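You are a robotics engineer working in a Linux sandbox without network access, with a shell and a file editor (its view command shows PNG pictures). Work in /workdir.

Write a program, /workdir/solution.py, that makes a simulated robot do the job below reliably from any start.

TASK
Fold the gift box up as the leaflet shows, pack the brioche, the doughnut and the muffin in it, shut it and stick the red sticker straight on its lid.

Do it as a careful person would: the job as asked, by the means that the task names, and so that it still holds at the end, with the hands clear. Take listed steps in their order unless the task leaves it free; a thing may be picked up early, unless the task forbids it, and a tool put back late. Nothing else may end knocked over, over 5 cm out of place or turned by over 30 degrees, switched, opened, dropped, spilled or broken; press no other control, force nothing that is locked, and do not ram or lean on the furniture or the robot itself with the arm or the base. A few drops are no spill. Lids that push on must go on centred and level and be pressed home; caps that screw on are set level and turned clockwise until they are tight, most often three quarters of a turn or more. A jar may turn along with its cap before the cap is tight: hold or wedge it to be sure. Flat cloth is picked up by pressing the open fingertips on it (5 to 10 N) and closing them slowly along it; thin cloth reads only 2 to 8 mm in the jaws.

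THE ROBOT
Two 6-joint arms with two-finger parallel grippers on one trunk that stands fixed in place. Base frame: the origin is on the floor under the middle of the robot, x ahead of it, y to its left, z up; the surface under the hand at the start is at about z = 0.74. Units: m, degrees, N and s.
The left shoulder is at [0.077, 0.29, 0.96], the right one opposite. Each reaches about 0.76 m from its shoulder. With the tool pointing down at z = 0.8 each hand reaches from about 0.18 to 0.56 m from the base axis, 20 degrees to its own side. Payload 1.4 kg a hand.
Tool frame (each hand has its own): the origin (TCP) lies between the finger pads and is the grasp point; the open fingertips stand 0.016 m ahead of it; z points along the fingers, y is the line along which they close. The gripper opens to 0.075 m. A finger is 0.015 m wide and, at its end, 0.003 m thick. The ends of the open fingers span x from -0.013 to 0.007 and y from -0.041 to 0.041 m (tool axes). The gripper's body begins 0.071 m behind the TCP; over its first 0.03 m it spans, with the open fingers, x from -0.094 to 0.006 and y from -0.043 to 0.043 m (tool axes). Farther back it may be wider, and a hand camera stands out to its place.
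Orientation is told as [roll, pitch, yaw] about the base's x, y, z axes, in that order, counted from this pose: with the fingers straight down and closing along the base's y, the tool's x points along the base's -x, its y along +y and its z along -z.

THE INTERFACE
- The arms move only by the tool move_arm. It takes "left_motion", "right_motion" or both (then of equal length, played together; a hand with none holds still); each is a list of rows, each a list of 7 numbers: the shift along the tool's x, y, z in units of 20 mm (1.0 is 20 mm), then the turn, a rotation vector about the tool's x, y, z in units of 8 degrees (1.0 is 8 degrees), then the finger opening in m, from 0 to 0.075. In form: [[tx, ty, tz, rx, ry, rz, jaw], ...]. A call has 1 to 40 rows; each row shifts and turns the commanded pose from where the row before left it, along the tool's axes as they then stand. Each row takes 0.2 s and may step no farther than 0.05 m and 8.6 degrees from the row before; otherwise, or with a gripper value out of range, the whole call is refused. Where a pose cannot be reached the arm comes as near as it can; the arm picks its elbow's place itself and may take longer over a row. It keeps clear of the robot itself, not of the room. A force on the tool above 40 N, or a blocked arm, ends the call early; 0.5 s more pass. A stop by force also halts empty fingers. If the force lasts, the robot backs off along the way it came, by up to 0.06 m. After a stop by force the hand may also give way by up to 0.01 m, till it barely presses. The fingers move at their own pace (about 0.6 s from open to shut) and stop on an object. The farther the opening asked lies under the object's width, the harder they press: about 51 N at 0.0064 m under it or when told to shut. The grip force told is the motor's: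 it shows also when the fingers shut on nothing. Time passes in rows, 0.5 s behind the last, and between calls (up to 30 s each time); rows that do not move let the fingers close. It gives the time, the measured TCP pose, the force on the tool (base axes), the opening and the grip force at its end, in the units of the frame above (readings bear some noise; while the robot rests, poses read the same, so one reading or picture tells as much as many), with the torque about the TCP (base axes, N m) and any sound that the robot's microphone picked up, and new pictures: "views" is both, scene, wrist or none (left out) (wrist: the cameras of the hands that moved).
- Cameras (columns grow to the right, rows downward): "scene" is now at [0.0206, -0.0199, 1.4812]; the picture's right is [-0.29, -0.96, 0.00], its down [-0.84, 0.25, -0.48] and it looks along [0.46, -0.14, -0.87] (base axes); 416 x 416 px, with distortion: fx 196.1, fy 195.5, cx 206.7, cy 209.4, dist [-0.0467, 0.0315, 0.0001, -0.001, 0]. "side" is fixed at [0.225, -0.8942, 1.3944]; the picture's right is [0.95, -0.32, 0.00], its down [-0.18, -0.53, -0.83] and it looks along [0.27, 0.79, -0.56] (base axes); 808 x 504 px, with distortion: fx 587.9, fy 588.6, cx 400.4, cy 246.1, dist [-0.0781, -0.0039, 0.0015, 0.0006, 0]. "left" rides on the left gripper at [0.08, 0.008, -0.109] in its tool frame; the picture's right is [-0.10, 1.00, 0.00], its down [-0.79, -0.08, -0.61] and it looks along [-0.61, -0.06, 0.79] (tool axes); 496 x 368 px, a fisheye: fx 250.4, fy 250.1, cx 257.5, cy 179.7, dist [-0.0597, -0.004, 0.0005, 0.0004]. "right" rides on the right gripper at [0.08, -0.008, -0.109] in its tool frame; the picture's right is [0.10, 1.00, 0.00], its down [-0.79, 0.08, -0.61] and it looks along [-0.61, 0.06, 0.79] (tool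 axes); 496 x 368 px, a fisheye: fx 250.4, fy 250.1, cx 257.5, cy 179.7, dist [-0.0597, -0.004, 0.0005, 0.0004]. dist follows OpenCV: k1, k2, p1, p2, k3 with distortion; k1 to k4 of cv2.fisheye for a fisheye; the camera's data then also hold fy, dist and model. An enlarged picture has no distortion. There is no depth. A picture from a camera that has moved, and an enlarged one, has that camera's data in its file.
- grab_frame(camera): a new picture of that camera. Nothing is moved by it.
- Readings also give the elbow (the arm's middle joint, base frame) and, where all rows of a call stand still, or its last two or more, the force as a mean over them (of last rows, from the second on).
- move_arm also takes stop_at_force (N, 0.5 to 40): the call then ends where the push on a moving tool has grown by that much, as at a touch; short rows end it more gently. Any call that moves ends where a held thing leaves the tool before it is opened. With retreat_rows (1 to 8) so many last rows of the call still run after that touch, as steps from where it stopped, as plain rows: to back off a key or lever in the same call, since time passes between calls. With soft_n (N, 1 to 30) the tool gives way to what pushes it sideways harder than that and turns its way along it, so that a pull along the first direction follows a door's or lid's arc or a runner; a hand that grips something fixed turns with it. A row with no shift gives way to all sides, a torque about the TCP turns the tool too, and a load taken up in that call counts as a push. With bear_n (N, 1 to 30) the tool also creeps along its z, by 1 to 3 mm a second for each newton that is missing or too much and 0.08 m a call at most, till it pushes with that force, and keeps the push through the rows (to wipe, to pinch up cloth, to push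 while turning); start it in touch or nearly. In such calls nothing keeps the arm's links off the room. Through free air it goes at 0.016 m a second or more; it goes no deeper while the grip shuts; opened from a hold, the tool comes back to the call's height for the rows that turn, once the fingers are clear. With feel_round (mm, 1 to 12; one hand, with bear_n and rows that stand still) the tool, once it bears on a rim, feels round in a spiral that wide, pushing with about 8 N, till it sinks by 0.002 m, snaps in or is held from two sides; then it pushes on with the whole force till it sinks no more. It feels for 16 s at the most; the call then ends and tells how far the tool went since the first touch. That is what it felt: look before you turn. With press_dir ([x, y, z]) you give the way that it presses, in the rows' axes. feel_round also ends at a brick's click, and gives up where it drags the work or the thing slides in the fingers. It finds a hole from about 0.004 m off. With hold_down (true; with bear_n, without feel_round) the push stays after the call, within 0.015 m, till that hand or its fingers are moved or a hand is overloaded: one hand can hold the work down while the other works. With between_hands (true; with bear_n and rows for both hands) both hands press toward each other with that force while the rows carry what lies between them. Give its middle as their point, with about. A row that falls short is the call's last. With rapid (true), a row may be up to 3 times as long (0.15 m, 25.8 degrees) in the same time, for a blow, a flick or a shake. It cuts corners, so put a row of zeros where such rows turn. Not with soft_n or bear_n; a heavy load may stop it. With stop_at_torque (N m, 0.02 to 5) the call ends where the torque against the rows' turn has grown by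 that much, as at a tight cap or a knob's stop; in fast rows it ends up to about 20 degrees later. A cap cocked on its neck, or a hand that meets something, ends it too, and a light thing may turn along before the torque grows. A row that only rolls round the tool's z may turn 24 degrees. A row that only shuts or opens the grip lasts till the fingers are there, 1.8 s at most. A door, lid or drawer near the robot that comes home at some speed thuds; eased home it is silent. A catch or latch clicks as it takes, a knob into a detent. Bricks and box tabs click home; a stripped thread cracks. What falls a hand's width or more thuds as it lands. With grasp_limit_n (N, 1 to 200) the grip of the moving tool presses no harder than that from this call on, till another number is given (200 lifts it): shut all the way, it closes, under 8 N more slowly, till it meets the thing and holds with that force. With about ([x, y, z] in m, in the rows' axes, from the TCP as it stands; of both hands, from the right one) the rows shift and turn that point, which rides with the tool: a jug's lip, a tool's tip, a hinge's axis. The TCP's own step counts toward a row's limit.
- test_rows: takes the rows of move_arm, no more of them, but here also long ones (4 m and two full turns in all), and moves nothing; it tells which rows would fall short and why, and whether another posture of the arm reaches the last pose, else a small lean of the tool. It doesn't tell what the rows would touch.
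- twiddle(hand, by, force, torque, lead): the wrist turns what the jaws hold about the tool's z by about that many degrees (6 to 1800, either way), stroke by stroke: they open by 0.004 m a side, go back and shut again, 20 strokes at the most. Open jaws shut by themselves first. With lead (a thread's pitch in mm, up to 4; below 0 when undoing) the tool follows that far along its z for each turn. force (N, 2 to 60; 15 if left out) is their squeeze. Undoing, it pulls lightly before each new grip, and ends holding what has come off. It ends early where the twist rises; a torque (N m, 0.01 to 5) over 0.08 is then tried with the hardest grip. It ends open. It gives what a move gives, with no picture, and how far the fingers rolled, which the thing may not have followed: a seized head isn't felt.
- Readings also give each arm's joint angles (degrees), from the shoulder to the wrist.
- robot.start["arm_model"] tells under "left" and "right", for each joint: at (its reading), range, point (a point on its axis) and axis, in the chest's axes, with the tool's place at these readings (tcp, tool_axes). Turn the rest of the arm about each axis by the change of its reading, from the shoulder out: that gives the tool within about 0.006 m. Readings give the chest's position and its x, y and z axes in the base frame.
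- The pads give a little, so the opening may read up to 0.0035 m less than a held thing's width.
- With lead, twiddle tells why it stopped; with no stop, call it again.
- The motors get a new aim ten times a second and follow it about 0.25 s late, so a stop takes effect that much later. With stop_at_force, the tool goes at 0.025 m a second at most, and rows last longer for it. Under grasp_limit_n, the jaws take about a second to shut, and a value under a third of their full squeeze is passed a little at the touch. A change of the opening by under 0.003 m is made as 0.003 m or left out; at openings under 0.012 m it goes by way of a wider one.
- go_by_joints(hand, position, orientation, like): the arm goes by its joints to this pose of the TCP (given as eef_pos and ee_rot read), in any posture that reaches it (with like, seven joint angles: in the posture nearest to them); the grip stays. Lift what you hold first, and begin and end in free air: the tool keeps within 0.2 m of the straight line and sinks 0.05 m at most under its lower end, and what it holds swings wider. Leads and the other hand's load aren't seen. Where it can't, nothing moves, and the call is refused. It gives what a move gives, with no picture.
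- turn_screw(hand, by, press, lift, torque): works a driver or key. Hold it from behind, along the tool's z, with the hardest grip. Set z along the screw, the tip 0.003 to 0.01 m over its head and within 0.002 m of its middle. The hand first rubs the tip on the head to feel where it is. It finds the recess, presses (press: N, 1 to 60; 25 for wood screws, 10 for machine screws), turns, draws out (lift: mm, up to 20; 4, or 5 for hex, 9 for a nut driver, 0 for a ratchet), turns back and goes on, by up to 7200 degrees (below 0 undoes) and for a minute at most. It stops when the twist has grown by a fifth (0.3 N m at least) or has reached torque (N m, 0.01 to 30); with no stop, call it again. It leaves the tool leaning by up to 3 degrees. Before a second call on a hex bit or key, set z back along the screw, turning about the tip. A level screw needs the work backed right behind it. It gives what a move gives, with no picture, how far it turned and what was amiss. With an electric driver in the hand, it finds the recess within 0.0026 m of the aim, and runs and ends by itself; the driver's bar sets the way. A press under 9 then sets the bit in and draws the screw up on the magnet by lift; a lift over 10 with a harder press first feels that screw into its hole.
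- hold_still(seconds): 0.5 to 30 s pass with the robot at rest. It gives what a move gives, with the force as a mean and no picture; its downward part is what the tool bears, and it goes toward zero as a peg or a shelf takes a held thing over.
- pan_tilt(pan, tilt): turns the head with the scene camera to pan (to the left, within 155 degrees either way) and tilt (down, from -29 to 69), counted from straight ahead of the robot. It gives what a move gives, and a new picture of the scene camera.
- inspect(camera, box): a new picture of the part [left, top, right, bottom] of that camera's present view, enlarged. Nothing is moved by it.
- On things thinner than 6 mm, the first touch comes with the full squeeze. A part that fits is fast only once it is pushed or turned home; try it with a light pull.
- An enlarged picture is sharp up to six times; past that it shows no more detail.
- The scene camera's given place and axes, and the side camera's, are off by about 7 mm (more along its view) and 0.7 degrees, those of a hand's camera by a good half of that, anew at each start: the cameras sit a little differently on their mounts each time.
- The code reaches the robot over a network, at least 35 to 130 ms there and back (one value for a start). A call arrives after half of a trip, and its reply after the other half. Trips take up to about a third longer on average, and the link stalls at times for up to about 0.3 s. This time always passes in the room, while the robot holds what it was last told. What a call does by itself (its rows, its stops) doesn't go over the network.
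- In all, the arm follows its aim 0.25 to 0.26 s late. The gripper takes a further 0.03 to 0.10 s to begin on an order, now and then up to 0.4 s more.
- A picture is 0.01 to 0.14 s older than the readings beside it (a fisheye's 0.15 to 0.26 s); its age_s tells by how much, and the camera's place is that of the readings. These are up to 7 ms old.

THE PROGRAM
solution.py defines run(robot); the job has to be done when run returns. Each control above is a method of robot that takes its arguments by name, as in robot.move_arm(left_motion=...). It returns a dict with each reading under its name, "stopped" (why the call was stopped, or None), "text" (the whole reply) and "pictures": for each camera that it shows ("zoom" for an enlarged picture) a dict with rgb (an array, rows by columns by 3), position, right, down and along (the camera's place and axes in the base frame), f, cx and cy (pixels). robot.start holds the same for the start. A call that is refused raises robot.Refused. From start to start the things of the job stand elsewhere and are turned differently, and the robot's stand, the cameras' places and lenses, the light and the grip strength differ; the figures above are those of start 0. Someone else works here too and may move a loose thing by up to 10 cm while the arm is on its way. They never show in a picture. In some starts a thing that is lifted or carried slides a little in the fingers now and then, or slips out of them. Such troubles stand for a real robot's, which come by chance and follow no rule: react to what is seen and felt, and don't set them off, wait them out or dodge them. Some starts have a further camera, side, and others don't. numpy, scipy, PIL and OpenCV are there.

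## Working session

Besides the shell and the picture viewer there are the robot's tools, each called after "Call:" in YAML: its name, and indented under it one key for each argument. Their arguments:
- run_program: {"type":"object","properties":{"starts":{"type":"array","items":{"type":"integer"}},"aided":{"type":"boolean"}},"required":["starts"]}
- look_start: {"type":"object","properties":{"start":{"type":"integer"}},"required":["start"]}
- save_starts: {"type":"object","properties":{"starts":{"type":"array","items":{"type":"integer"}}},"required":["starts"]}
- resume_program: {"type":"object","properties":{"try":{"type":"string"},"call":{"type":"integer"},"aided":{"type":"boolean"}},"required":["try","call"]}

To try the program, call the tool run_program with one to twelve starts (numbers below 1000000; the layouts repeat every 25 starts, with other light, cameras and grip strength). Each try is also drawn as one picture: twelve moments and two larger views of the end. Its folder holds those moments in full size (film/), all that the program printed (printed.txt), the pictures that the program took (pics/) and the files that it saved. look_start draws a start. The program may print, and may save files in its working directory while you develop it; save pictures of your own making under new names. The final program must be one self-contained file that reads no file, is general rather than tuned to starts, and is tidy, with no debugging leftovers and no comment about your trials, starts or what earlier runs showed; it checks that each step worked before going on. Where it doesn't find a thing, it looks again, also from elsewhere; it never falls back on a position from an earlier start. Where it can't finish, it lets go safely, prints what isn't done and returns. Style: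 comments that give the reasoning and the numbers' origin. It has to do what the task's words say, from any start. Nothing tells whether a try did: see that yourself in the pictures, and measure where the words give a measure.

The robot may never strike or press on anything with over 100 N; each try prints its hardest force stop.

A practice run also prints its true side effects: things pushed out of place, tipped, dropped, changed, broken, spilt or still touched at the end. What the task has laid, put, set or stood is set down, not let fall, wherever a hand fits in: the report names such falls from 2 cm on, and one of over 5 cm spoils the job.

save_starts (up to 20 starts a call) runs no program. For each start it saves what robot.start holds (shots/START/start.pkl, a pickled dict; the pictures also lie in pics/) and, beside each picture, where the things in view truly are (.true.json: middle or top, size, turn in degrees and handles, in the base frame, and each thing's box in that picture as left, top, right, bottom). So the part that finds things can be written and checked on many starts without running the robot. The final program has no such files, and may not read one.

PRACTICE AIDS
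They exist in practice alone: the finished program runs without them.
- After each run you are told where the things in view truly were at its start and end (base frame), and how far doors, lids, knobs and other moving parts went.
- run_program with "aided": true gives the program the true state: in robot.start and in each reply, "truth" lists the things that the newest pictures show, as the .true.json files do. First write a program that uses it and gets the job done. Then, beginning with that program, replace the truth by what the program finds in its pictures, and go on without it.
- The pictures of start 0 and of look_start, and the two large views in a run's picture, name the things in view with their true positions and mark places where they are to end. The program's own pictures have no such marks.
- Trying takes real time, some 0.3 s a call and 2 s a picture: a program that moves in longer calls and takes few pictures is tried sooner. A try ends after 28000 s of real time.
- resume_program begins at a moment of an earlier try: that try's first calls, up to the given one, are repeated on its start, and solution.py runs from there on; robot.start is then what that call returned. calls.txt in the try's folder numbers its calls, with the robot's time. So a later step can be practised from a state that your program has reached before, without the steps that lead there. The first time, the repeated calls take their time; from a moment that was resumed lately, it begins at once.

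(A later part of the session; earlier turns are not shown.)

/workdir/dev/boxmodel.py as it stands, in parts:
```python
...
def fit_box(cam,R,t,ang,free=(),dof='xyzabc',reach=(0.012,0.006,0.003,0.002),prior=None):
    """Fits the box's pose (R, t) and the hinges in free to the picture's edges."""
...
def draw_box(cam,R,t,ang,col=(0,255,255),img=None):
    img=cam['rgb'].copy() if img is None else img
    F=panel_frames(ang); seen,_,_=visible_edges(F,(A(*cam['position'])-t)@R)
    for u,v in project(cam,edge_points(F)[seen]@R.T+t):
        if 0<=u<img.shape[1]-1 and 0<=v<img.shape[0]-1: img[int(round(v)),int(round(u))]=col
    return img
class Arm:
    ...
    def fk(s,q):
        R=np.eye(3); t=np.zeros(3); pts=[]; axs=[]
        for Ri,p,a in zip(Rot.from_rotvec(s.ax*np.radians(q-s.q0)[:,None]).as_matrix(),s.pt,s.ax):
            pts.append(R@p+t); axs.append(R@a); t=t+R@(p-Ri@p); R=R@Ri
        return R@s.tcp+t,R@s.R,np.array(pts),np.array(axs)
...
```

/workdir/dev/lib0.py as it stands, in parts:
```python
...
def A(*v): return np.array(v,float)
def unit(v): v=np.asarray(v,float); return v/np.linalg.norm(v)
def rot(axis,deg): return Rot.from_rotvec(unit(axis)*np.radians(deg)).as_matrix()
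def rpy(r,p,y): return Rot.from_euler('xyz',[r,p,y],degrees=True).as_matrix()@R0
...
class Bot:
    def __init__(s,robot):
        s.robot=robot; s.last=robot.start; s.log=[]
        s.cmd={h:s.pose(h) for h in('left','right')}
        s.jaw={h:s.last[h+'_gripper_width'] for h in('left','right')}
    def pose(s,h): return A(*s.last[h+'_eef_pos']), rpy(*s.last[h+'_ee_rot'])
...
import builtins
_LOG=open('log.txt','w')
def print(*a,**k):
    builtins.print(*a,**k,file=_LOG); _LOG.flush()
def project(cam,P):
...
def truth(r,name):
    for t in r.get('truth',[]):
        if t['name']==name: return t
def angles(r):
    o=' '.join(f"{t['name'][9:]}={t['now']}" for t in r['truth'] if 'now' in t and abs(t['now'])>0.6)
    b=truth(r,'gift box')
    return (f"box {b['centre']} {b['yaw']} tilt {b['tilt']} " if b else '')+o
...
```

Call:
run_program:
  starts: [21]
  aided: true

```text
start 21: the program crashed; ended at 0 s after 1 calls; force stops 0; side effects: none; picture: runs/009_start21/film.png
truly, at the start (base frame, m): gift box middle [0.389, -0.005, 0.741], turned -88.0 degrees; brioche middle [0.395, 0.295, 0.757]; gift box inside top [0.393, -0.005, 0.742], turned -88.0 degrees; doughnut middle [0.486, 0.296, 0.758]; muffin middle [0.575, 0.292, 0.758]; red sticker middle [0.529, -0.349, 0.815], turned -90.0 degrees; gift box left front ear middle [0.306, 0.129, 0.741], turned to -0.0 degrees (shut 90.0, open 0.0); gift box left wall top middle [0.383, 0.169, 0.741], turned to 0.0 degrees (shut 90.0, open 0.0); gift box left inner wall middle [0.383, 0.199, 0.741], turned to 0.0 degrees (shut 90.0, open 0.0); gift box left outer wall middle [0.384, 0.139, 0.741], turned to 0.0 degrees (shut 90.0, open 0.0); gift box left back ear middle [0.463, 0.133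, 0.741], turned to 0.0 degrees (shut 90.0, open 0.0); gift box front wall middle [0.309, -0.007, 0.741], turned to -0.0 degrees (shut 90.0, open 0.0); cocoa bun packet middle [0.455, -0.64, 0.819], turned -90.0 degrees; gift box right inner wall middle [0.394, -0.209, 0.741], turned to 0.0 degrees (shut 90.0, open 0.0); green label clip middle [0.36, -0.695, 0.777], turned -90.0 degrees; gift box back wall middle [0.469, -0.003, 0.741], turned to -0.0 degrees (shut 90.0, open 0.0)
truly, at the end (base frame, m): gift box middle [0.389, -0.005, 0.741], turned -88.0 degrees; brioche middle [0.395, 0.295, 0.757]; gift box inside top [0.393, -0.005, 0.742], turned -88.0 degrees; doughnut middle [0.486, 0.296, 0.758]; muffin middle [0.575, 0.292, 0.758]; red sticker middle [0.529, -0.349, 0.815], turned -90.0 degrees; gift box left front ear middle [0.306, 0.129, 0.741], turned to -0.0 degrees (shut 90.0, open 0.0); gift box left wall top middle [0.383, 0.169, 0.741], turned to 0.0 degrees (shut 90.0, open 0.0); gift box left inner wall middle [0.383, 0.199, 0.741], turned to 0.0 degrees (shut 90.0, open 0.0); gift box left outer wall middle [0.384, 0.139, 0.741], turned to 0.0 degrees (shut 90.0, open 0.0); gift box left back ear middle [0.463, 0.133, 0.741], turned to 0.0 degrees (shut 90.0, open 0.0); gift box front wall middle [0.309, -0.007, 0.741], turned to -0.0 degrees (shut 90.0, open 0.0); cocoa bun packet middle [0.455, -0.64, 0.819], turned -90.0 degrees; gift box right inner wall middle [0.394, -0.209, 0.741], turned to 0.0 degrees (shut 90.0, open 0.0); green label clip middle [0.36, -0.695, 0.777], turned -90.0 degrees; gift box back wall middle [0.469, -0.003, 0.741], turned to -0.0 degrees (shut 90.0, open 0.0)
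truly, parts that move: gift box left front ear turns from 90 (shut) to 0 (open) degrees: -0 at the start, -0 to -0 on the way, -0 at the end; gift box left wall top turns from 90 (shut) to 0 (open) degrees: 0 at the start, 0 to 0 on the way, 0 at the end; gift box left inner wall turns from 90 (shut) to 0 (open) degrees: 0 at the start, 0 to 0 on the way, 0 at the end; gift box left outer wall turns from 90 (shut) to 0 (open) degrees: 0 at the start, 0 to 0 on the way, 0 at the end; gift box left back ear turns from 90 (shut) to 0 (open) degrees: 0 at the start, 0 to 0 on the way, 0 at the end; gift box front wall turns from 90 (shut) to 0 (open) degrees: -0 at the start, -0 to -0 on the way, -0 at the end; gift box right inner wall turns from 90 (shut) to 0 (open) degrees: 0 at the start, 0 to 0 on the way, 0 at the end; gift box back wall turns from 90 (shut) to 0 (open) degrees: -0 at the start, -0 to -0 on the way, -0 at the end
Traceback (most recent call last):
  File "solution.py", line 211, in run
    b.go('left',[0.28,0.40,0.95],rpy(0,0,0)); b.go('right',[0.28,-0.40,0.95],rpy(0,0,0))
    ~~~~^^^^^^^^^^^^^^^^^^^^^^^^^^^^^^^^^^^^
  File "solution.py", line 35, in go
    s.last=s.robot.move_arm(**{h+'_motion':rows[i:i+40]},**kw)
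           ~~~~~~~~~~~~~~~~^^^^^^^^^^^^^^^^^^^^^^^^^^^^^^^^^^^
Refused: 0.0751 is not a number from 0 to 0.075
```

```bash
cd /workdir; d=$(ls -d runs/* | tail -1); grep -v '^ [rl] t' $d/log.txt | cut -c1-900; tail -1 $d/log.txt
```

```text
(no output)
```

```bash
cd /workdir; sed -i "s/s.jaw={h:s.last\[h+'_gripper_width'\]/s.jaw={h:float(np.clip(s.last[h+'_gripper_width'],0,0.075))/" dev/lib0.py; cat dev/lib0.py dev/boxmodel.py dev/e4.py > solution.py
```

```text
(no output)
```

Call:
run_program:
  starts: [21]
  aided: true

```text
start 21: the program ran to its end; ended at 83 s after 43 calls; force stops 0; side effects: none; picture: runs/010_start21/film.png
truly, at the start (base frame, m): gift box middle [0.389, -0.005, 0.741], turned -88.0 degrees; brioche middle [0.395, 0.295, 0.757]; gift box inside top [0.393, -0.005, 0.742], turned -88.0 degrees; doughnut middle [0.486, 0.296, 0.758]; muffin middle [0.575, 0.292, 0.758]; red sticker middle [0.529, -0.349, 0.815], turned -90.0 degrees; gift box left front ear middle [0.306, 0.129, 0.741], turned to -0.0 degrees (shut 90.0, open 0.0); gift box left wall top middle [0.383, 0.169, 0.741], turned to 0.0 degrees (shut 90.0, open 0.0); gift box left inner wall middle [0.383, 0.199, 0.741], turned to 0.0 degrees (shut 90.0, open 0.0); gift box left outer wall middle [0.384, 0.139, 0.741], turned to 0.0 degrees (shut 90.0, open 0.0); gift box left back ear middle [0.463, 0.133, 0.741], turned to 0.0 degrees (shut 90.0, open 0.0); gift box front wall middle [0.309, -0.007, 0.741], turned to -0.0 degrees (shut 90.0, open 0.0); cocoa bun packet middle [0.455, -0.64, 0.819], turned -90.0 degrees; gift box right inner wall middle [0.394, -0.209, 0.741], turned to 0.0 degrees (shut 90.0, open 0.0); green label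 clip middle [0.36, -0.695, 0.777], turned -90.0 degrees; gift box back wall middle [0.469, -0.003, 0.741], turned to -0.0 degrees (shut 90.0, open 0.0)
truly, at the end (base frame, m): gift box middle [0.389, -0.005, 0.741], turned -88.0 degrees; brioche middle [0.395, 0.295, 0.757]; gift box inside top [0.393, -0.005, 0.742], turned -88.0 degrees; doughnut middle [0.486, 0.296, 0.758]; muffin middle [0.575, 0.292, 0.758]; red sticker middle [0.529, -0.349, 0.815], turned -90.0 degrees; gift box right lid wing middle [0.552, -0.128, 0.741], turned to 0.0 degrees (shut 90.0, open 0.0); gift box right back ear middle [0.471, -0.139, 0.741], turned to 0.0 degrees (shut 90.0, open 0.0); gift box back wall middle [0.469, -0.003, 0.741], turned to -0.0 degrees (shut 90.0, open 0.0); gift box lid middle [0.547, 0.0, 0.741], turned to -0.0 degrees (shut 90.0, open 0.0); gift box right outer wall middle [0.393, -0.149, 0.741], turned to 0.0 degrees (shut 90.0, open 0.0); gift box right wall top middle [0.394, -0.179, 0.741], turned to 0.0 degrees (shut 90.0, open 0.0); gift box tuck flap middle [0.623, 0.002, 0.741], turned to -0.0 degrees (shut 90.0, open 0.0); gift box right inner wall middle [0.394, -0.209, 0.741], turned to 0.0 degrees (shut 90.0, open 0.0); gift box right front ear middle [0.314, -0.143, 0.741], turned to -0.0 degrees (shut 90.0, open 0.0); gift box front wall middle [0.309, -0.007, 0.741], turned to -0.0 degrees (shut 90.0, open 0.0)
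truly, parts that move: gift box left front ear turns from 90 (shut) to 0 (open) degrees: -0 at the start, -0 to -0 on the way, -0 at the end; gift box left wall top turns from 90 (shut) to 0 (open) degrees: 0 at the start, 0 to 0 on the way, 0 at the end; gift box left inner wall turns from 90 (shut) to 0 (open) degrees: 0 at the start, 0 to 0 on the way, 0 at the end; gift box left outer wall turns from 90 (shut) to 0 (open) degrees: 0 at the start, 0 to 0 on the way, 0 at the end; gift box left back ear turns from 90 (shut) to 0 (open) degrees: 0 at the start, 0 to 0 on the way, 0 at the end; gift box front wall turns from 90 (shut) to 0 (open) degrees: -0 at the start, -0 to -0 on the way, -0 at the end; gift box right inner wall turns from 90 (shut) to 0 (open) degrees: 0 at the start, 0 to 0 on the way, 0 at the end; gift box back wall turns from 90 (shut) to 0 (open) degrees: -0 at the start, -0 to -0 on the way, -0 at the end
```

```bash
cd /workdir; d=$(ls -d runs/* | tail -1); grep -v '^ [rl] t' $d/log.txt | cut -c1-700; tail -1 $d/log.txt
```

```text
{'stopped': None, 'text': 'right hand would fall short: row 11, 12, 13, 14, 15, 16, 17, 18, 19, 20, 21, 22, 23 (row 11: joint 4 at its end (1 is at the shoulder); short by 0.019 m and 0.0 degrees; no clear posture reaches the last pose from here)', 'right hand would fall short': 'row 11, 12, 13, 14, 15, 16, 17, 18, 19, 20, 21, 22, 23 (row 11: joint 4 at its end (1 is at the shoulder); short by 0.019 m and 0.0 degrees; no clear posture reaches the last pose from here)', 'pictures': {}}
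{'stopped': None, 'text': 'right hand would fall short: row 12, 13, 14, 15, 16, 17, 18, 19, 20, 21, 22, 23, 24, 25, 26 (row 12: joint 4 at its end (1 is at the shoulder); short by 0.017 m and 0.0 degrees; no clear posture reaches the last pose from here)', 'right hand would fall short': 'row 12, 13, 14, 15, 16, 17, 18, 19, 20, 21, 22, 23, 24, 25, 26 (row 12: joint 4 at its end (1 is at the shoulder); short by 0.017 m and 0.0 degrees; no clear posture reaches the last pose from here)', 'pictures': {}}
{'stopped': None, 'text': "right hand would fall short: row 7, 8, 9, 10 (row 7: the arm would meet the robot's body; short by 0.012 m and 0.0 degrees; no clear posture reaches the last pose from here)", 'right hand would fall short': "row 7, 8, 9, 10 (row 7: the arm would meet the robot's body; short by 0.012 m and 0.0 degrees; no clear posture reaches the last pose from here)", 'pictures': {}}
clock: 82.0
left_eef_pos: [0.2793, 0.3981, 0.9474]
left_ee_rot: [0.1, 0.2, 0.2]
left_contact_force: [0.4, 0.2, -0.9]
left_ft_torque: [0.01, -0.03, -0.01]
left_gripper_width: 0.0
left_grasp_force: 41.0
left_joint angles: [-20.3, 2.6, 0.0, 109.4, 68.2, 90.2, -20.1]
left_elbow: [0.0902, 0.3109, 1.2239]
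right_eef_pos: [0.5117, -0.0903, 0.8507]
right_ee_rot: [2.3, -4.2, -0.3]
right_contact_force: [-1.4, -1.0, 0.4]
right_ft_torque: [0.04, -0.15, 0.02]
right_gripper_width: 0.0
right_grasp_force: 40.4
right_joint angles: [22.8, 72.5, 0.0, 18.8, 83.9, 89.5, 23.0]
right_elbow: [0.3111, -0.1949, 1.0391]
right hand out of reach, approached as far as the arm can: row 7 (row 7: joint 4 at its end (1 is at the shoulder); short by 0.013 m and 0.0 degrees)
right joints allow a turn about the tool's z of: [90.0, -10.0]
chest position: [-0.0001, 0.0001, 0.9599]
chest axes: [[1.0, 0.0, 0.0], [0.0, 1.0, 0.0], [0.0, 0.0, 1.0]]
head pan, tilt: [2.4, 56.1]
 r t 82.7 p [ 0.5171 -0.0878  0.8545] rot [3.0, -5.7, -0.3] d [-232.9   12.2    4.5] F [-1.9, -2.1, -0.2] w 0.0 stop None
```

```bash
cd /workdir; cat > dev/ld.py <<'E'
import re,os
src=open('/workdir/dev/lib0.py').read().replace("_LOG=open('log.txt','w')","import sys; _LOG=sys.stdout")
exec(src); exec(open('/workdir/dev/boxmodel.py').read())
from PIL import Image
import json,glob
def load(f):
    f=f.replace('.png','').replace('.json','')
    c=json.load(open(f+'.json')); c={k:(np.array(v) if isinstance(v,list) else v) for k,v in c.items()}
    c['rgb']=np.array(Image.open(f+'.png').convert('RGB')); return c
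def tile(ims,out='/workdir/dev/m.png',cols=3):
    H=max(i.shape[0] for i in ims); W=max(i.shape[1] for i in ims); M=np.zeros((H*((len(ims)+cols-1)//cols),W*cols,3),np.uint8)
    for k,i in enumerate(ims): M[k//cols*H:k//cols*H+i.shape[0],k%cols*W:k%cols*W+i.shape[1]]=i
    Image.fromarray(M).save(out)
E
cat > dev/a1.py <<'E'
exec(open('/workdir/dev/ld.py').read())
st,data=pickle.load(open('runs/010_start21/data.pkl','rb'))
C=A(0.389,-0.005,0.74); B=rot([0,0,1],1.65)
ims=[];out=[]
for h,p,R,qp,r in data:
    cam=r['pictures'][h]; t0=time.time()
    f=fit_box(cam,B,C,{},reach=(0.02,0.012,0.008,0.004,0.002,0.002))
    # true = E * read
    ER=B@f['R'].T; Et=C-ER@f['t']
    pm=A(*r[h+'_eef_pos']); Rm=rpy(*r[h+'_ee_rot']); q=A(*r[h+'_joint angles'])[[0,1,3,4,5,6]]; dq=q-A(*qp)[[0,1,3,4,5,6]]
    dp=ER@pm+Et-pm; dr=np.degrees(Rot.from_matrix(ER).as_rotvec())
    arm=Arm(st['arm_model'][h],A(*st['chest position'])); p1,R1,pts,axs=arm.fk(q)
    J=np.r_[np.cross(axs,p1-pts).T,axs.T]; eq=np.degrees(np.linalg.solve(J,np.r_[dp,np.radians(dr)]))
    print(h[0],f['n'],f['of'],'%.2f'%(f['rms']*1000),'dp',np.round(dp*1000,1),'dr',np.round(dr,1),'eq',np.round(eq,1),'sgn',np.sign(dq).astype(int),'cmd',np.round((pm-p)*1000,1),'fk',np.round(np.linalg.norm(p1-pm)*1000,1))
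    ims.append(draw_box(cam,f['R'],f['t'],{})); out.append((h,q,dq,pm,Rm,dp,dr))
print(time.time()-t0)
pickle.dump(out,open('dev/cal.pkl','wb'))
tile(ims[:3]+ims[16:19])
E
python3 dev/a1.py
```

```text
r 273 404 0.17 dp [-4.6 -6.7  2.9] dr [-0.3  2.3 -0.4] eq [-1.  -0.4 -1.2  4.1 -0.3 -0.6] sgn [ 1  1  1 -1 -1  1] cmd [ 2.2 -2.   2.3] fk 0.6
r 237 410 0.15 dp [-2.6 -3.3 -3.9] dr [-0.1  2.1  0.2] eq [-0.8  0.9 -0.7  1.6 -1.3 -0.5] sgn [ 1 -1 -1  1  1  1] cmd [-0.7 -0.2  0.5] fk 0.5
r 257 419 0.15 dp [  0.8 -13.3  -0.7] dr [-0.9  1.5 -2.1] eq [-1.6 -0.3  0.5  1.4 -0.4  0.6] sgn [ 1  1 -1  1 -1 -1] cmd [ 0.8 -1.   1.1] fk 0.8
r 289 417 0.18 dp [-4.4 -6.5 -3.1] dr [-0.5  2.4 -0.5] eq [-0.7  0.8 -1.2  2.8 -0.4 -0. ] sgn [-1  1 -1 -1 -1 -1] cmd [-0.7 -0.4  1.4] fk 0.6
r 188 414 0.20 dp [  5.1 -10.2  -0.2] dr [-0.5  2.  -0.2] eq [-2.2  0.3 -0.6  1.4 -1.4 -1.9] sgn [ 1 -1  1  1  1  1] cmd [1.3 2.3 2.8] fk 0.5
r 262 418 0.16 dp [-5.1 -9.3 -0.3] dr [-1.8  1.4 -0.2] eq [-0.3 -0.   0.1  2.2  0.6 -0.2] sgn [-1  1 -1  1 -1  1] cmd [1.4 0.6 2.8] fk 0.5
r 270 405 0.18 dp [ 1.8 -1.5  0.8] dr [-1.4  2.5 -1.1] eq [-0.1  1.9 -2.9  3.3  0.8  1.1] sgn [-1 -1  1 -1 -1 -1] cmd [ 0.4 -0.3 -0.3] fk 0.3
r 274 416 0.17 dp [  4.  -11.8   1.6] dr [-0.7  0.6  1. ] eq [-1.5  0.5 -1.4  3.1 -0.4 -2.9] sgn [ 1  1 -1  1  1  1] cmd [ 1.4 -1.8  1.5] fk 0.2
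r 235 417 0.15 dp [ 3.9 -7.  -0.4] dr [-0.9  1.5  0.6] eq [-1.2  1.2 -2.2  3.1 -0.8 -1.7] sgn [ 1 -1  1 -1  1  1] cmd [-0.1 -0.6 -1.1] fk 0.5
r 284 407 0.21 dp [-3.  -1.5 -3.5] dr [-0.5  2.9 -1.1] eq [-0.1  0.9 -1.2  2.8  0.1  1.3] sgn [-1 -1  1 -1 -1 -1] cmd [0.2 1.6 0. ] fk 0.6
r 237 420 0.17 dp [-5.4 -9.5 -2.1] dr [ 0.6  2.3 -2.4] eq [-1.1 -0.3  0.5  1.7 -1.6  1.7] sgn [ 1  1 -1  1  1 -1] cmd [0.8 0.6 2.3] fk 0.4
r 254 412 0.18 dp [ 3.2 -2.8  1.6] dr [-1.1  1.3  0.8] eq [-0.5  1.4 -2.8  3.3  0.1 -1.4] sgn [-1 -1  1 -1 -1  1] cmd [-1.  -0.2 -0.1] fk 0.2
r 218 418 0.11 dp [-2.3  1.1  0.3] dr [0.8 1.  0.7] eq [-0.2  0.3 -0.4  0.6 -1.1 -0.8] sgn [-1  1 -1  1  1  1] cmd [-1.4  2.   1.9] fk 0.7
r 185 416 0.11 dp [-3.1 -9.3 -4.5] dr [-0.4  2.3 -2.8] eq [-0.8  1.  -1.5  3.1 -0.2  2.3] sgn [ 1  1  1 -1  1 -1] cmd [-0.7 -1.8 -2.9] fk 1.0
r 203 419 0.14 dp [0.7 0.9 1.1] dr [-0.6  1.6 -0.4] eq [ 0.   1.7 -2.9  3.1 -0.   0.4] sgn [-1 -1  1  1 -1  1] cmd [ 0.8  0.5 -2.2] fk 0.4
r 301 409 0.19 dp [  4.7 -11.8  -0.3] dr [-0.9  1.6 -2.5] eq [-1.9  0.4 -0.7  2.3 -0.5  0.7] sgn [ 1 -1  1 -1  1 -1] cmd [-2.4 -0.6  1.2] fk 0.4
l 180 419 0.08 dp [ 1.6 15.  -8.5] dr [ 1.5  2.4 -1.9] eq [-2.   2.1 -2.4  2.9 -0.9 -3.9] sgn [ 1  1 -1 -1  1  1] cmd [-1.5  0.4  0.5] fk 0.8
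l 243 416 0.12 dp [ 5.2  2.6 -6.8] dr [1.6 2.  0.9] eq [-0.4  3.2 -4.3  3.5  0.6  0.4] sgn [ 1  1 -1  1 -1 -1] cmd [2.1 1.4 1.6] fk 0.8
l 213 416 0.18 dp [ 4.6 -3.2 -4.8] dr [ 0.9  1.1 -0.7] eq [ 0.4  3.2 -4.3  2.6  0.4 -0.3] sgn [-1  1 -1  1 -1 -1] cmd [ 1.  -0.2  1.5] fk 0.3
l 187 416 0.08 dp [ 7.3 11.3 -8.7] dr [ 2.5  2.1 -1.9] eq [-1.8  2.3 -3.2  3.2 -1.3 -3.7] sgn [ 1 -1  1 -1  1  1] cmd [-0.8  1.9  0.3] fk 0.9
l 186 418 0.11 dp [ 3.1 11.4 -5.7] dr [ 1.6  2.  -1.2] eq [-1.3  2.1 -2.1  1.8  0.7 -2.6] sgn [-1  1 -1  1  1  1] cmd [ 0.8 -0.   1.1] fk 0.3
l 188 413 0.16 dp [ 7.4  2.1 -5.5] dr [1.6 1.6 0.1] eq [-0.4  3.5 -3.4  1.9  0.8 -0.4] sgn [-1 -1  1 -1 -1 -1] cmd [ 0.1 -0.7 -1.5] fk 0.6
l 257 415 0.12 dp [ 3.1  3.7 -6.5] dr [ 2.9  1.7 -0. ] eq [ 0.1  2.2 -3.9  5.   1.8 -1.1] sgn [-1  1 -1 -1 -1 -1] cmd [-2.1  1.1  1. ] fk 0.6
l 266 411 0.13 dp [ 8.3  5.6 -6.6] dr [ 1.5  1.8 -1.1] eq [-1.2  3.3 -3.5  2.3 -0.2 -2.4] sgn [ 1 -1  1  1  1  1] cmd [ 0.3  1.  -1.6] fk 0.3
l 193 416 0.16 dp [12.8 13.1 -9.9] dr [ 1.9  0.5 -1.3] eq [-1.9  2.8 -2.5  1.6  1.2 -3.2] sgn [ 1  1 -1  1 -1  1] cmd [1.4 0.7 1.9] fk 0.2
l 254 406 0.14 dp [ 6.2 -0.4 -7.5] dr [ 2.1  2.6 -0.5] eq [ 0.5  4.4 -3.9  2.7  1.3 -0.5] sgn [-1 -1  1 -1 -1 -1] cmd [ 1.5 -1.1  0.5] fk 0.3
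l 242 414 0.13 dp [ 5.5  1.8 -5.3] dr [1.7 1.5 0.7] eq [-0.4  2.7 -3.   2.4  0.7  0.2] sgn [ 1  1 -1  1 -1 -1] cmd [0.3 1.5 0.5] fk 0.3
l 237 410 0.12 dp [ 8.3  5.7 -8.4] dr [ 1.8  1.5 -1.9] eq [-1.5  3.3 -3.4  3.1 -0.9 -3.4] sgn [ 1 -1  1 -1  1  1] cmd [ 0.3  1.8 -2.4] fk 0.5
l 267 410 0.13 dp [ 0.9 -5.  -7.3] dr [1.8 2.3 0.5] eq [ 1.1  2.9 -3.2  2.6  1.3  1.2] sgn [-1 -1  1 -1 -1 -1] cmd [-1.   1.7 -1.7] fk 0.4
l 159 415 0.11 dp [ 7.1 -0.5 -5.9] dr [0.8 0.  0.2] eq [-0.2  2.2 -2.5  0.7  0.6  0. ] sgn [ 1  1 -1  1 -1 -1] cmd [-0.1  3.   0.7] fk 0.3
l 169 416 0.13 dp [ 6.7  0.7 -6.6] dr [ 1.   0.9 -1. ] eq [-0.4  3.3 -4.   2.8  0.4 -1.6] sgn [ 1 -1  1 -1  1  1] cmd [-0.4  0.6 -2.7] fk 0.6
l 209 419 0.12 dp [-0.1 -1.1 -8.5] dr [ 1.2  2.9 -1.3] eq [-0.1  3.3 -4.3  4.  -0.9 -1.2] sgn [-1  1 -1 -1  1  1] cmd [-3.9  1.1  0.9] fk 0.7
0.05531907081604004
```

View /workdir/dev/m.png

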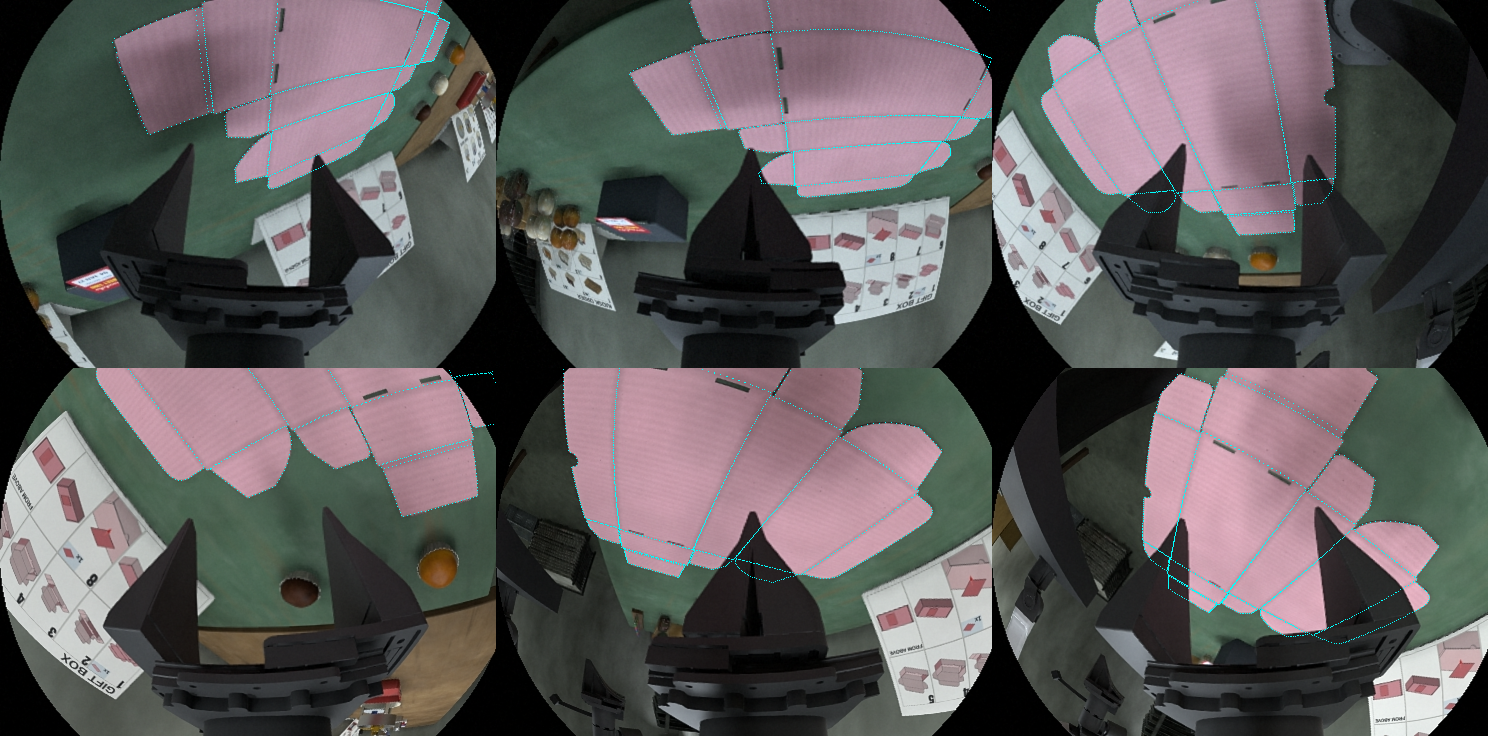

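```bash
cd /workdir; cat > dev/a2.py <<'E'
exec(open('/workdir/dev/ld.py').read())
st,data=pickle.load(open('runs/010_start21/data.pkl','rb'))
out=pickle.load(open('dev/cal.pkl','rb'))
for hand in('right','left'):
  for use in ['off+cam','+back','+back+sag']:
    arm=Arm(st['arm_model'][hand],A(*st['chest position'])); X=[];Y=[]
    for h,q,dq,pm,Rm,dp,dr in out:
        if h!=hand: continue
        p1,R1,pts,axs=arm.fk(q); J=np.r_[np.cross(axs,p1-pts).T*1000,axs.T*57.3]/57.3
        cam=np.zeros((6,6)); cam[:3,:3]=Rm; cam[3:,3:]=Rm
        hand_c=p1+Rm@A(-0.04,0,-0.12)
        tq=np.array([axs[i]@np.cross(hand_c-pts[i],[0,0,-1]) for i in range(6)])*10
        cols=[J,cam]
        if 'back' in use: cols.append(J*np.sign(dq))
        if 'sag' in use: cols.append((J*tq)[:,1:5])
        X.append(np.concatenate(cols,1)); Y.append(np.r_[dp*1000,dr])
    X=np.array(X);Y=np.array(Y); w=A(1,1,1,3,3,3)
    Xw=(X*w[None,:,None]).reshape(-1,X.shape[2]); pri=np.r_[[0.5]*6,[0.3]*3,[1.5]*3,[0.5]*(X.shape[2]-12)]
    x=np.linalg.solve(Xw.T@Xw+np.diag(pri**2),Xw.T@(Y*w).ravel()); res=Y-X@x
    print(hand,use,'res',res.std(0).round(2)); print('   off',x[:6].round(2),'cam',x[6:12].round(1),'rest',x[12:].round(2))
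E
python3 dev/a2.py
```

```text
right off+cam res [3.01 3.95 1.38 0.72 0.56 1.17]
   off [-0.96  0.91 -1.06  1.79 -0.23 -0.04] cam [ 1.8  1.5 -2.1 -0.2  0.4 -0.1] rest []
right +back res [2.8  2.85 1.27 0.53 0.44 0.57]
   off [-0.89  1.27 -1.3   1.77 -0.26  0.05] cam [ 2.1  1.3 -3.7 -0.2  0.3 -0. ] rest [-0.46 -0.13 -0.22 -0.22 -0.29 -1.02]
right +back+sag res [2.34 2.99 1.04 0.47 0.35 0.59]
   off [-0.9   0.34 -2.61  1.61 -0.32  0.06] cam [ 2.2  1.2 -0.8 -0.2  0.4 -0. ] rest [-0.44 -0.15 -0.16 -0.05 -0.2  -1.04  0.11  0.53  1.9   2.17]
left off+cam res [1.89 3.09 1.74 0.5  0.7  0.92]
   off [-0.64  2.25 -1.07  1.14  0.3  -1.28] cam [-8.4 -1.  -2.  -0.1  0.2  0.2] rest []
left +back res [1.2  2.24 1.26 0.54 0.5  0.46]
   off [-0.64  2.04 -1.16  1.23  0.32 -1.28] cam [-7.6 -1.1 -0.2  0.   0.2  0.2] rest [-0.34 -0.29 -0.23 -0.35 -0.39 -0.9 ]
left +back+sag res [0.75 2.32 0.94 0.47 0.32 0.5 ]
   off [-0.7   3.01 -0.45  1.83  0.22 -1.36] cam [-7.2 -1.3  2.4  0.2 -0.1  0.2] rest [-0.33 -0.18 -0.25 -0.25 -0.36 -0.82 -0.28 -0.53  1.91  1.99]
```

```bash
cd /workdir; cat > dev/a3.py <<'E'
exec(open('/workdir/dev/ld.py').read())
res={'left':[],'right':[]}; ims=[]
for s in range(25):
    st=pickle.load(open(f'shots/{s}/start.pkl','rb'))
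    for h in res:
        cam=st['pictures'][h]; p=A(*st[h+'_eef_pos']); R=rpy(*st[h+'_ee_rot'])
        c=dict(cam); c['position']=(cam['position']-p)@R
        for k in('right','down','along'): c[k]=cam[k]@R
        row=[]
        for sg in(-1,1):
            uv=project(c,A(0.005,sg*0.039,0.016)); u,v=np.round(uv).astype(int)
            w=cv2.resize(cam['rgb'][v-25:v+35,u-25:u+25],None,fx=4,fy=4,interpolation=cv2.INTER_CUBIC)
            g=w.max(2).astype(float); bg=np.median(g[:40]); fg=np.percentile(g[160:],10)
            m=(g<(bg+fg)/2).astype(np.uint8); n,lab,stt,_=cv2.connectedComponentsWithStats(m)
            k=1+np.argmax(stt[1:,4]); ys,xs=np.nonzero(lab==k); top=ys.min(); x=xs[ys<top+8].mean()
            if top>5 and bg>1.8*fg: row.append(((x+0.5)/4-0.5+u-25,(top)/4-0.5+v-25))
            if s<6: ims.append(cv2.circle(w.copy(),(int(x),int(top)),2,(255,0,0),-1))
        if len(row)==2:
            # triangulate: two tips 0.078 apart along y
            def ray(uv):
                from scipy.optimize import least_squares
                f=lambda a:project(c,c['position']+c['along']+a[0]*c['right']+a[1]*c['down'])-uv
                a=least_squares(f,[0,0]).x; return unit(c['along']+a[0]*c['right']+a[1]*c['down'])
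            r0,r1=ray(A(*row[0])),ray(A(*row[1])); s_=np.linalg.lstsq(np.c_[-r0,r1],A(0,0.078,0),rcond=None)[0]
            res[h].append((c['position']+(s_[0]*r0+s_[1]*r1)/2)*1000)
for h in res: a=np.array(res[h]); print(h,len(a),a.mean(0),np.median(a,0),a.std(0))
tile(ims,cols=8)
E
python3 dev/a3.py
```

```text
left 22 [ 8.0272 -0.2773 14.6234] [ 8.3249  0.4536 12.4587] [5.2267 3.4556 9.4723]
right 22 [ 7.4202 -1.5966 12.9142] [ 6.5962 -1.3524 12.9716] [5.2409 2.9523 6.7767]
```

View /workdir/dev/m.png

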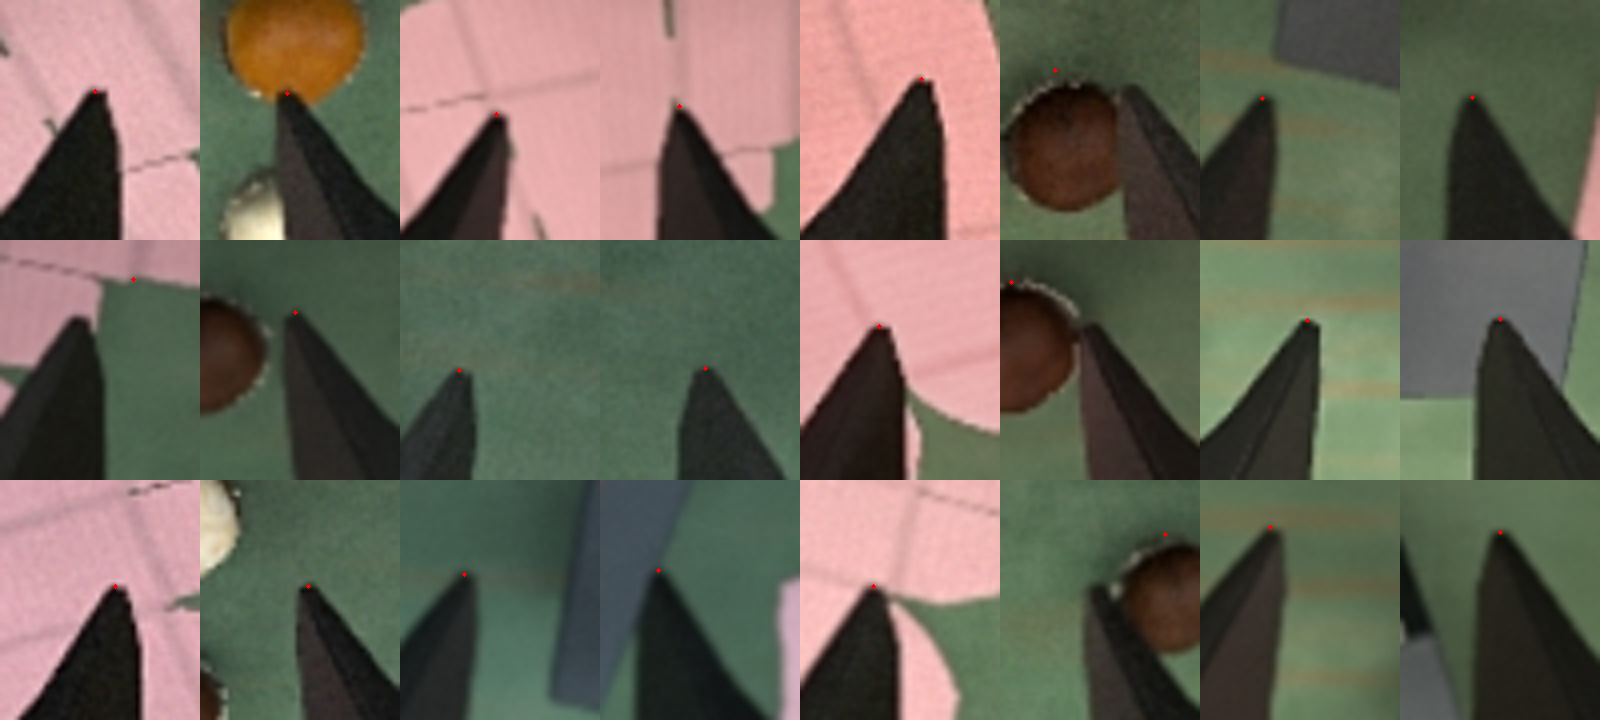

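```bash
cd /workdir
cat > dev/lib1.py <<'E'
TABLE=0.74
JOINTS=[0,1,3,4,5,6]
TIP=A(0.0055,0.0015,0.016)
def rays(cam,uv):
    """Unit rays through pixels of an enlarged (undistorted) picture."""
    uv=np.asarray(uv,float); d=((uv[...,0]-cam['cx'])/cam['f'])[...,None]*cam['right']+((uv[...,1]-cam['cy'])/cam['f'])[...,None]*cam['down']+cam['along']
    return d/np.linalg.norm(d,axis=-1,keepdims=True)
def moved(cam,R,t):
    c=dict(cam); c['position']=R@cam['position']+t
    for k in('right','down','along'): c[k]=R@cam[k]
    return c
def tones(rgb):
    c=rgb.astype(np.float32); tone=(c[...,0]-c[...,1])/(c[...,0]+c[...,1]+20)
    return (tone>0.045)&(tone<0.33)&(c[...,2]>0.78*c[...,1]), tone<-0.035
class Hand:
    def __init__(s,job,name):
        s.job=job; s.name=name; s.sg=1 if name=='left' else -1
        st=job.robot.start; s.arm=Arm(st['arm_model'][name],A(*st['chest position']))
        s.jaw=float(np.clip(st[name+'_gripper_width'],0,0.075)); s.sync()
        s.dp=np.zeros(3); s.dR=np.eye(3); s.mount=(np.eye(3),np.zeros(3))
    def read(s): r=s.job.last; return A(*r[s.name+'_eef_pos']),rpy(*r[s.name+'_ee_rot'])
    def sync(s): s.cp,s.cR=s.read()
    def pose(s): p,R=s.read(); return p+s.dp,s.dR@R
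    def aim(s): return s.cp+s.dp,s.dR@s.cR
    def q(s): return A(*s.job.last[s.name+'_joint angles'])[JOINTS]
    def force(s): return A(*s.job.last.get(s.name+'_mean force',s.job.last[s.name+'_contact_force']))
    def width(s): return s.job.last[s.name+'_gripper_width']
    def steps(s,wps,step,turn):
        p,R=s.cp,s.cR; out=[]
        for p1,R1,jaw in wps:
            p1=p1-s.dp; R1=s.dR.T@R1; rv=Rot.from_matrix(R.T@R1).as_rotvec()
            n=max(1,int(np.ceil(max(np.linalg.norm(p1-p)/step,np.degrees(np.linalg.norm(rv))/turn)-1e-6)))
            out+=[(p+(p1-p)*k/n,R@Rot.from_rotvec(rv*k/n).as_matrix(),jaw) for k in range(1,n+1)]
            p,R=p1,R1
        return out
    def rows(s,poses):
        out=[]
        for p,R,jaw in poses:
            out.append([float(x) for x in(*(s.cR.T@(p-s.cp)/0.02),*(np.degrees(Rot.from_matrix(s.cR.T@R).as_rotvec())/8),jaw)])
            s.cp,s.cR,s.jaw=p,R,jaw
        return out
    def move(s,wps,step=0.03,turn=8,**kw): return s.job.move({s:wps},step,turn,**kw)
    def go(s,p=None,R=None,jaw=None,**kw):
        a=s.aim(); return s.move([(a[0] if p is None else A(*p),a[1] if R is None else R,s.jaw if jaw is None else jaw)],**kw)
    def in_tool(s,cam):
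        p,R=s.read(); return moved(cam,R.T,-R.T@p)
    def camera(s,cam=None):
        cam=cam or s.job.call('grab_frame',camera=s.name)['pictures'][s.name]
        p,R=s.pose(); return moved(moved(s.in_tool(cam),*s.mount),R,p)
    def calibrate(s):
        full=s.in_tool(s.job.robot.start['pictures'][s.name]) if False else s.in_tool(s.job.call('grab_frame',camera=s.name)['pictures'][s.name])
        tips=[TIP*A(1,sg,1)+A(0,sg*s.width()/2,0) for sg in(-1,1)]
        u,v=project(full,(tips[0]+tips[1])/2)
        cam=s.in_tool(s.job.call('inspect',camera=s.name,box=[int(u-100),int(v-74),int(u+100),int(v+74)])['pictures']['zoom'])
        g=cv2.GaussianBlur(cam['rgb'].max(2).astype(np.float32),(0,0),0.8); found=[]
        for tip in tips:
            u,v=np.round(project(cam,tip)).astype(int); r=int(0.016*cam['f']/0.15)
            u0,v0=max(0,u-r),max(0,v-r); w=g[v0:v+int(1.5*r),u0:u+r]
            bg,fg=np.percentile(w[:r//3],30),np.percentile(w[-r//2:],15)
            _,lab,stats,_=cv2.connectedComponentsWithStats((w<(bg+fg)/2).astype(np.uint8))
            ys,xs=np.nonzero(lab==1+np.argmax(stats[1:,4])); top=ys.min()
            found.append((u0+xs[ys<top+r/14].mean(),v0+top-0.5))
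        r0,r1=rays(cam,found); n=unit(np.cross(r0,r1)); gap=tips[1]-tips[0]
        flat=unit(gap-n*(gap@n))*np.linalg.norm(gap)
        a,b=np.linalg.lstsq(np.c_[-r0,r1],flat,rcond=None)[0]
        R=Rot.from_rotvec(np.cross(unit(flat),unit(gap))).as_matrix()
        s.mount=(R,tips[0]-R@(cam['position']+a*r0))
        print(s.name,'mount',np.round((R@cam['position']+s.mount[1]-cam['position'])*1000,1),np.degrees(Rot.from_matrix(R).as_rotvec()).round(2))
    def look(s,free=(),cam=None,reach=(0.016,0.010,0.005,0.003,0.002)):
        j=s.job; cam=s.camera(cam); f=fit_box(cam,j.B,j.C,j.ang,free,reach=reach)
        if f is None: print('no fit'); return None
        ER=j.B@f['R'].T; p,_=s.pose(); d=ER@(p-f['t'])+j.C-p
        s.dp=s.dp+d; s.dR=ER@s.dR; j.ang.update(f['ang'])
        print('  look',s.name,f['n'],f['of'],'d',(d*1000).round(1),'dp',(s.dp*1000).round(1),'dR',np.degrees(Rot.from_matrix(s.dR).as_rotvec()).round(1),{h:round(j.ang[h],1) for h in free})
        return f
class Job:
    def __init__(s,robot):
        s.robot=robot; s.last=robot.start; s.L=Hand(s,'left'); s.R=Hand(s,'right'); s.ang={}
    def call(s,name,**kw):
        r=getattr(s.robot,name)(**kw); s.reply=r
        if 'left_eef_pos' in r: s.last=r
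        return r
    def move(s,plan,step=0.03,turn=8,**kw):
        poses={h:h.steps(w,step,turn) for h,w in plan.items()}; n=max(len(p) for p in poses.values())
        for p in poses.values(): p+=[p[-1]]*(n-len(p))
        for i in range(0,n,40):
            r=s.call('move_arm',**{h.name+'_motion':h.rows(p[i:i+40]) for h,p in poses.items()},**kw)
            extra=[l for l in r['text'].split('\n') if not l.startswith(('left_','right_','chest','head','clock','left joints','right joints'))]
            if extra: print('  !!',extra)
            if r['stopped'] or 'out of reach' in r['text']:
                print('  STOP',r['stopped'])
                for h in poses: h.sync()
                return False
        return True
    def W(s,u,v,w): return s.C+s.B@A(u,v,w)/1000
    def local(s,p): return s.B.T@(p-s.C)*1000
    def scene(s,P=None,half=0.3):
        P=s.W(50,0,0) if P is None else P; u,v=project(s.wide,P); r=half*s.wide['f']/np.linalg.norm(P-s.wide['position'])
        return moved(s.call('inspect',camera='scene',box=[int(u-r),int(v-r),int(u+r),int(v+r)])['pictures']['zoom'],*s.scene_fix)
    def from_truth(s):
        c=truth(s.last,'gift box'); s.C=A(*c['centre']); s.C[2]=TABLE; s.B=rot([0,0,1],c['yaw']+90)
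        s.wide=s.call('pan_tilt',pan=0,tilt=64)['pictures']['scene']; s.scene_fix=(np.eye(3),np.zeros(3))
def short(r): return angles(r).replace('right ','R').replace('left ','L').replace(' wall','').replace('tilt 0 ','')
E
cat > dev/e5.py <<'E'
def run(robot):
    j=Job(robot); j.from_truth(); W=j.W; B=j.B; L,R=j.L,j.R
    j.move({L:[(W(0,200,130),B@rpy(0,0,0),0.075)],R:[(W(0,-60,130),B@rpy(0,0,0),0.075)]})
    L.calibrate(); R.calibrate(); L.look(); R.look()
    def trial(h,u,edge,Lh,tilt,push,press,top,hinge):
        sg=h.sg; Rr=B@rpy(-sg*tilt,0,0); print('TRIAL',h.name,u,edge,tilt,push,press)
        def tip(v,w): return (W(u,sg*v,w)-Rr@A(0,sg*0.0375,0.016),Rr,0.075)
        def st(tag,pic=False):
            if pic:
                h.look(hinge,reach=(0.008,0.004,0.002))
                j.call('inspect',camera=h.name,box=[260+sg*62-45,110,260+sg*62+45,177])
            p,Rm=h.pose(); print(tag,j.local(p+Rm@A(0,sg*0.0375,0.016)).round(1),h.force(),short(j.last))
        h.move([tip(edge+12,110)]); h.move([tip(edge+12,20)]); h.look(); 
        h.move([tip(edge+12,5),tip(edge+8,-press)],0.005); st('down',1)
        h.move([tip(edge-push,-press)],0.005); st('push',1)
        for a0,a1 in [(0,8),(8,16),(16,32),(32,60),(60,top)]:
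            h.move([tip(edge-Lh+Lh*np.cos(np.radians(a))-push*np.cos(np.radians(a))**2,(Lh-push*0.3)*np.sin(np.radians(a))) for a in np.arange(a0+4,a1+1,4)],0.01); st(a1,a1 in(8,16))
        h.move([tip(edge+15,50),tip(edge+15,110)],0.02); st('away')
    RL=B@rpy(-20,0,0)
    j.move({L:[(W(0,60,100),RL,0)],R:[(W(0,-200,120),B,0.075)] if 0 else [(W(0,-200,120),B@rpy(0,0,0),0.075)]}); L.look(); L.go(W(0,40,25)); L.go(W(0,40,-15),step=0.01)
    trial(R,-75,162,48.5,20,38,3,88,['fearR'])
    trial(R,75,162,48.5,35,38,3,88,['bearR'])
    trial(R,0,232,56,10,38,3,88,['innerR'])
    j.call('hold_still',seconds=20); print(short(j.last))
E
cat dev/lib0.py dev/boxmodel.py dev/lib1.py dev/e5.py > solution.py; python3 -m py_compile solution.py
```

```text
(no output)
```

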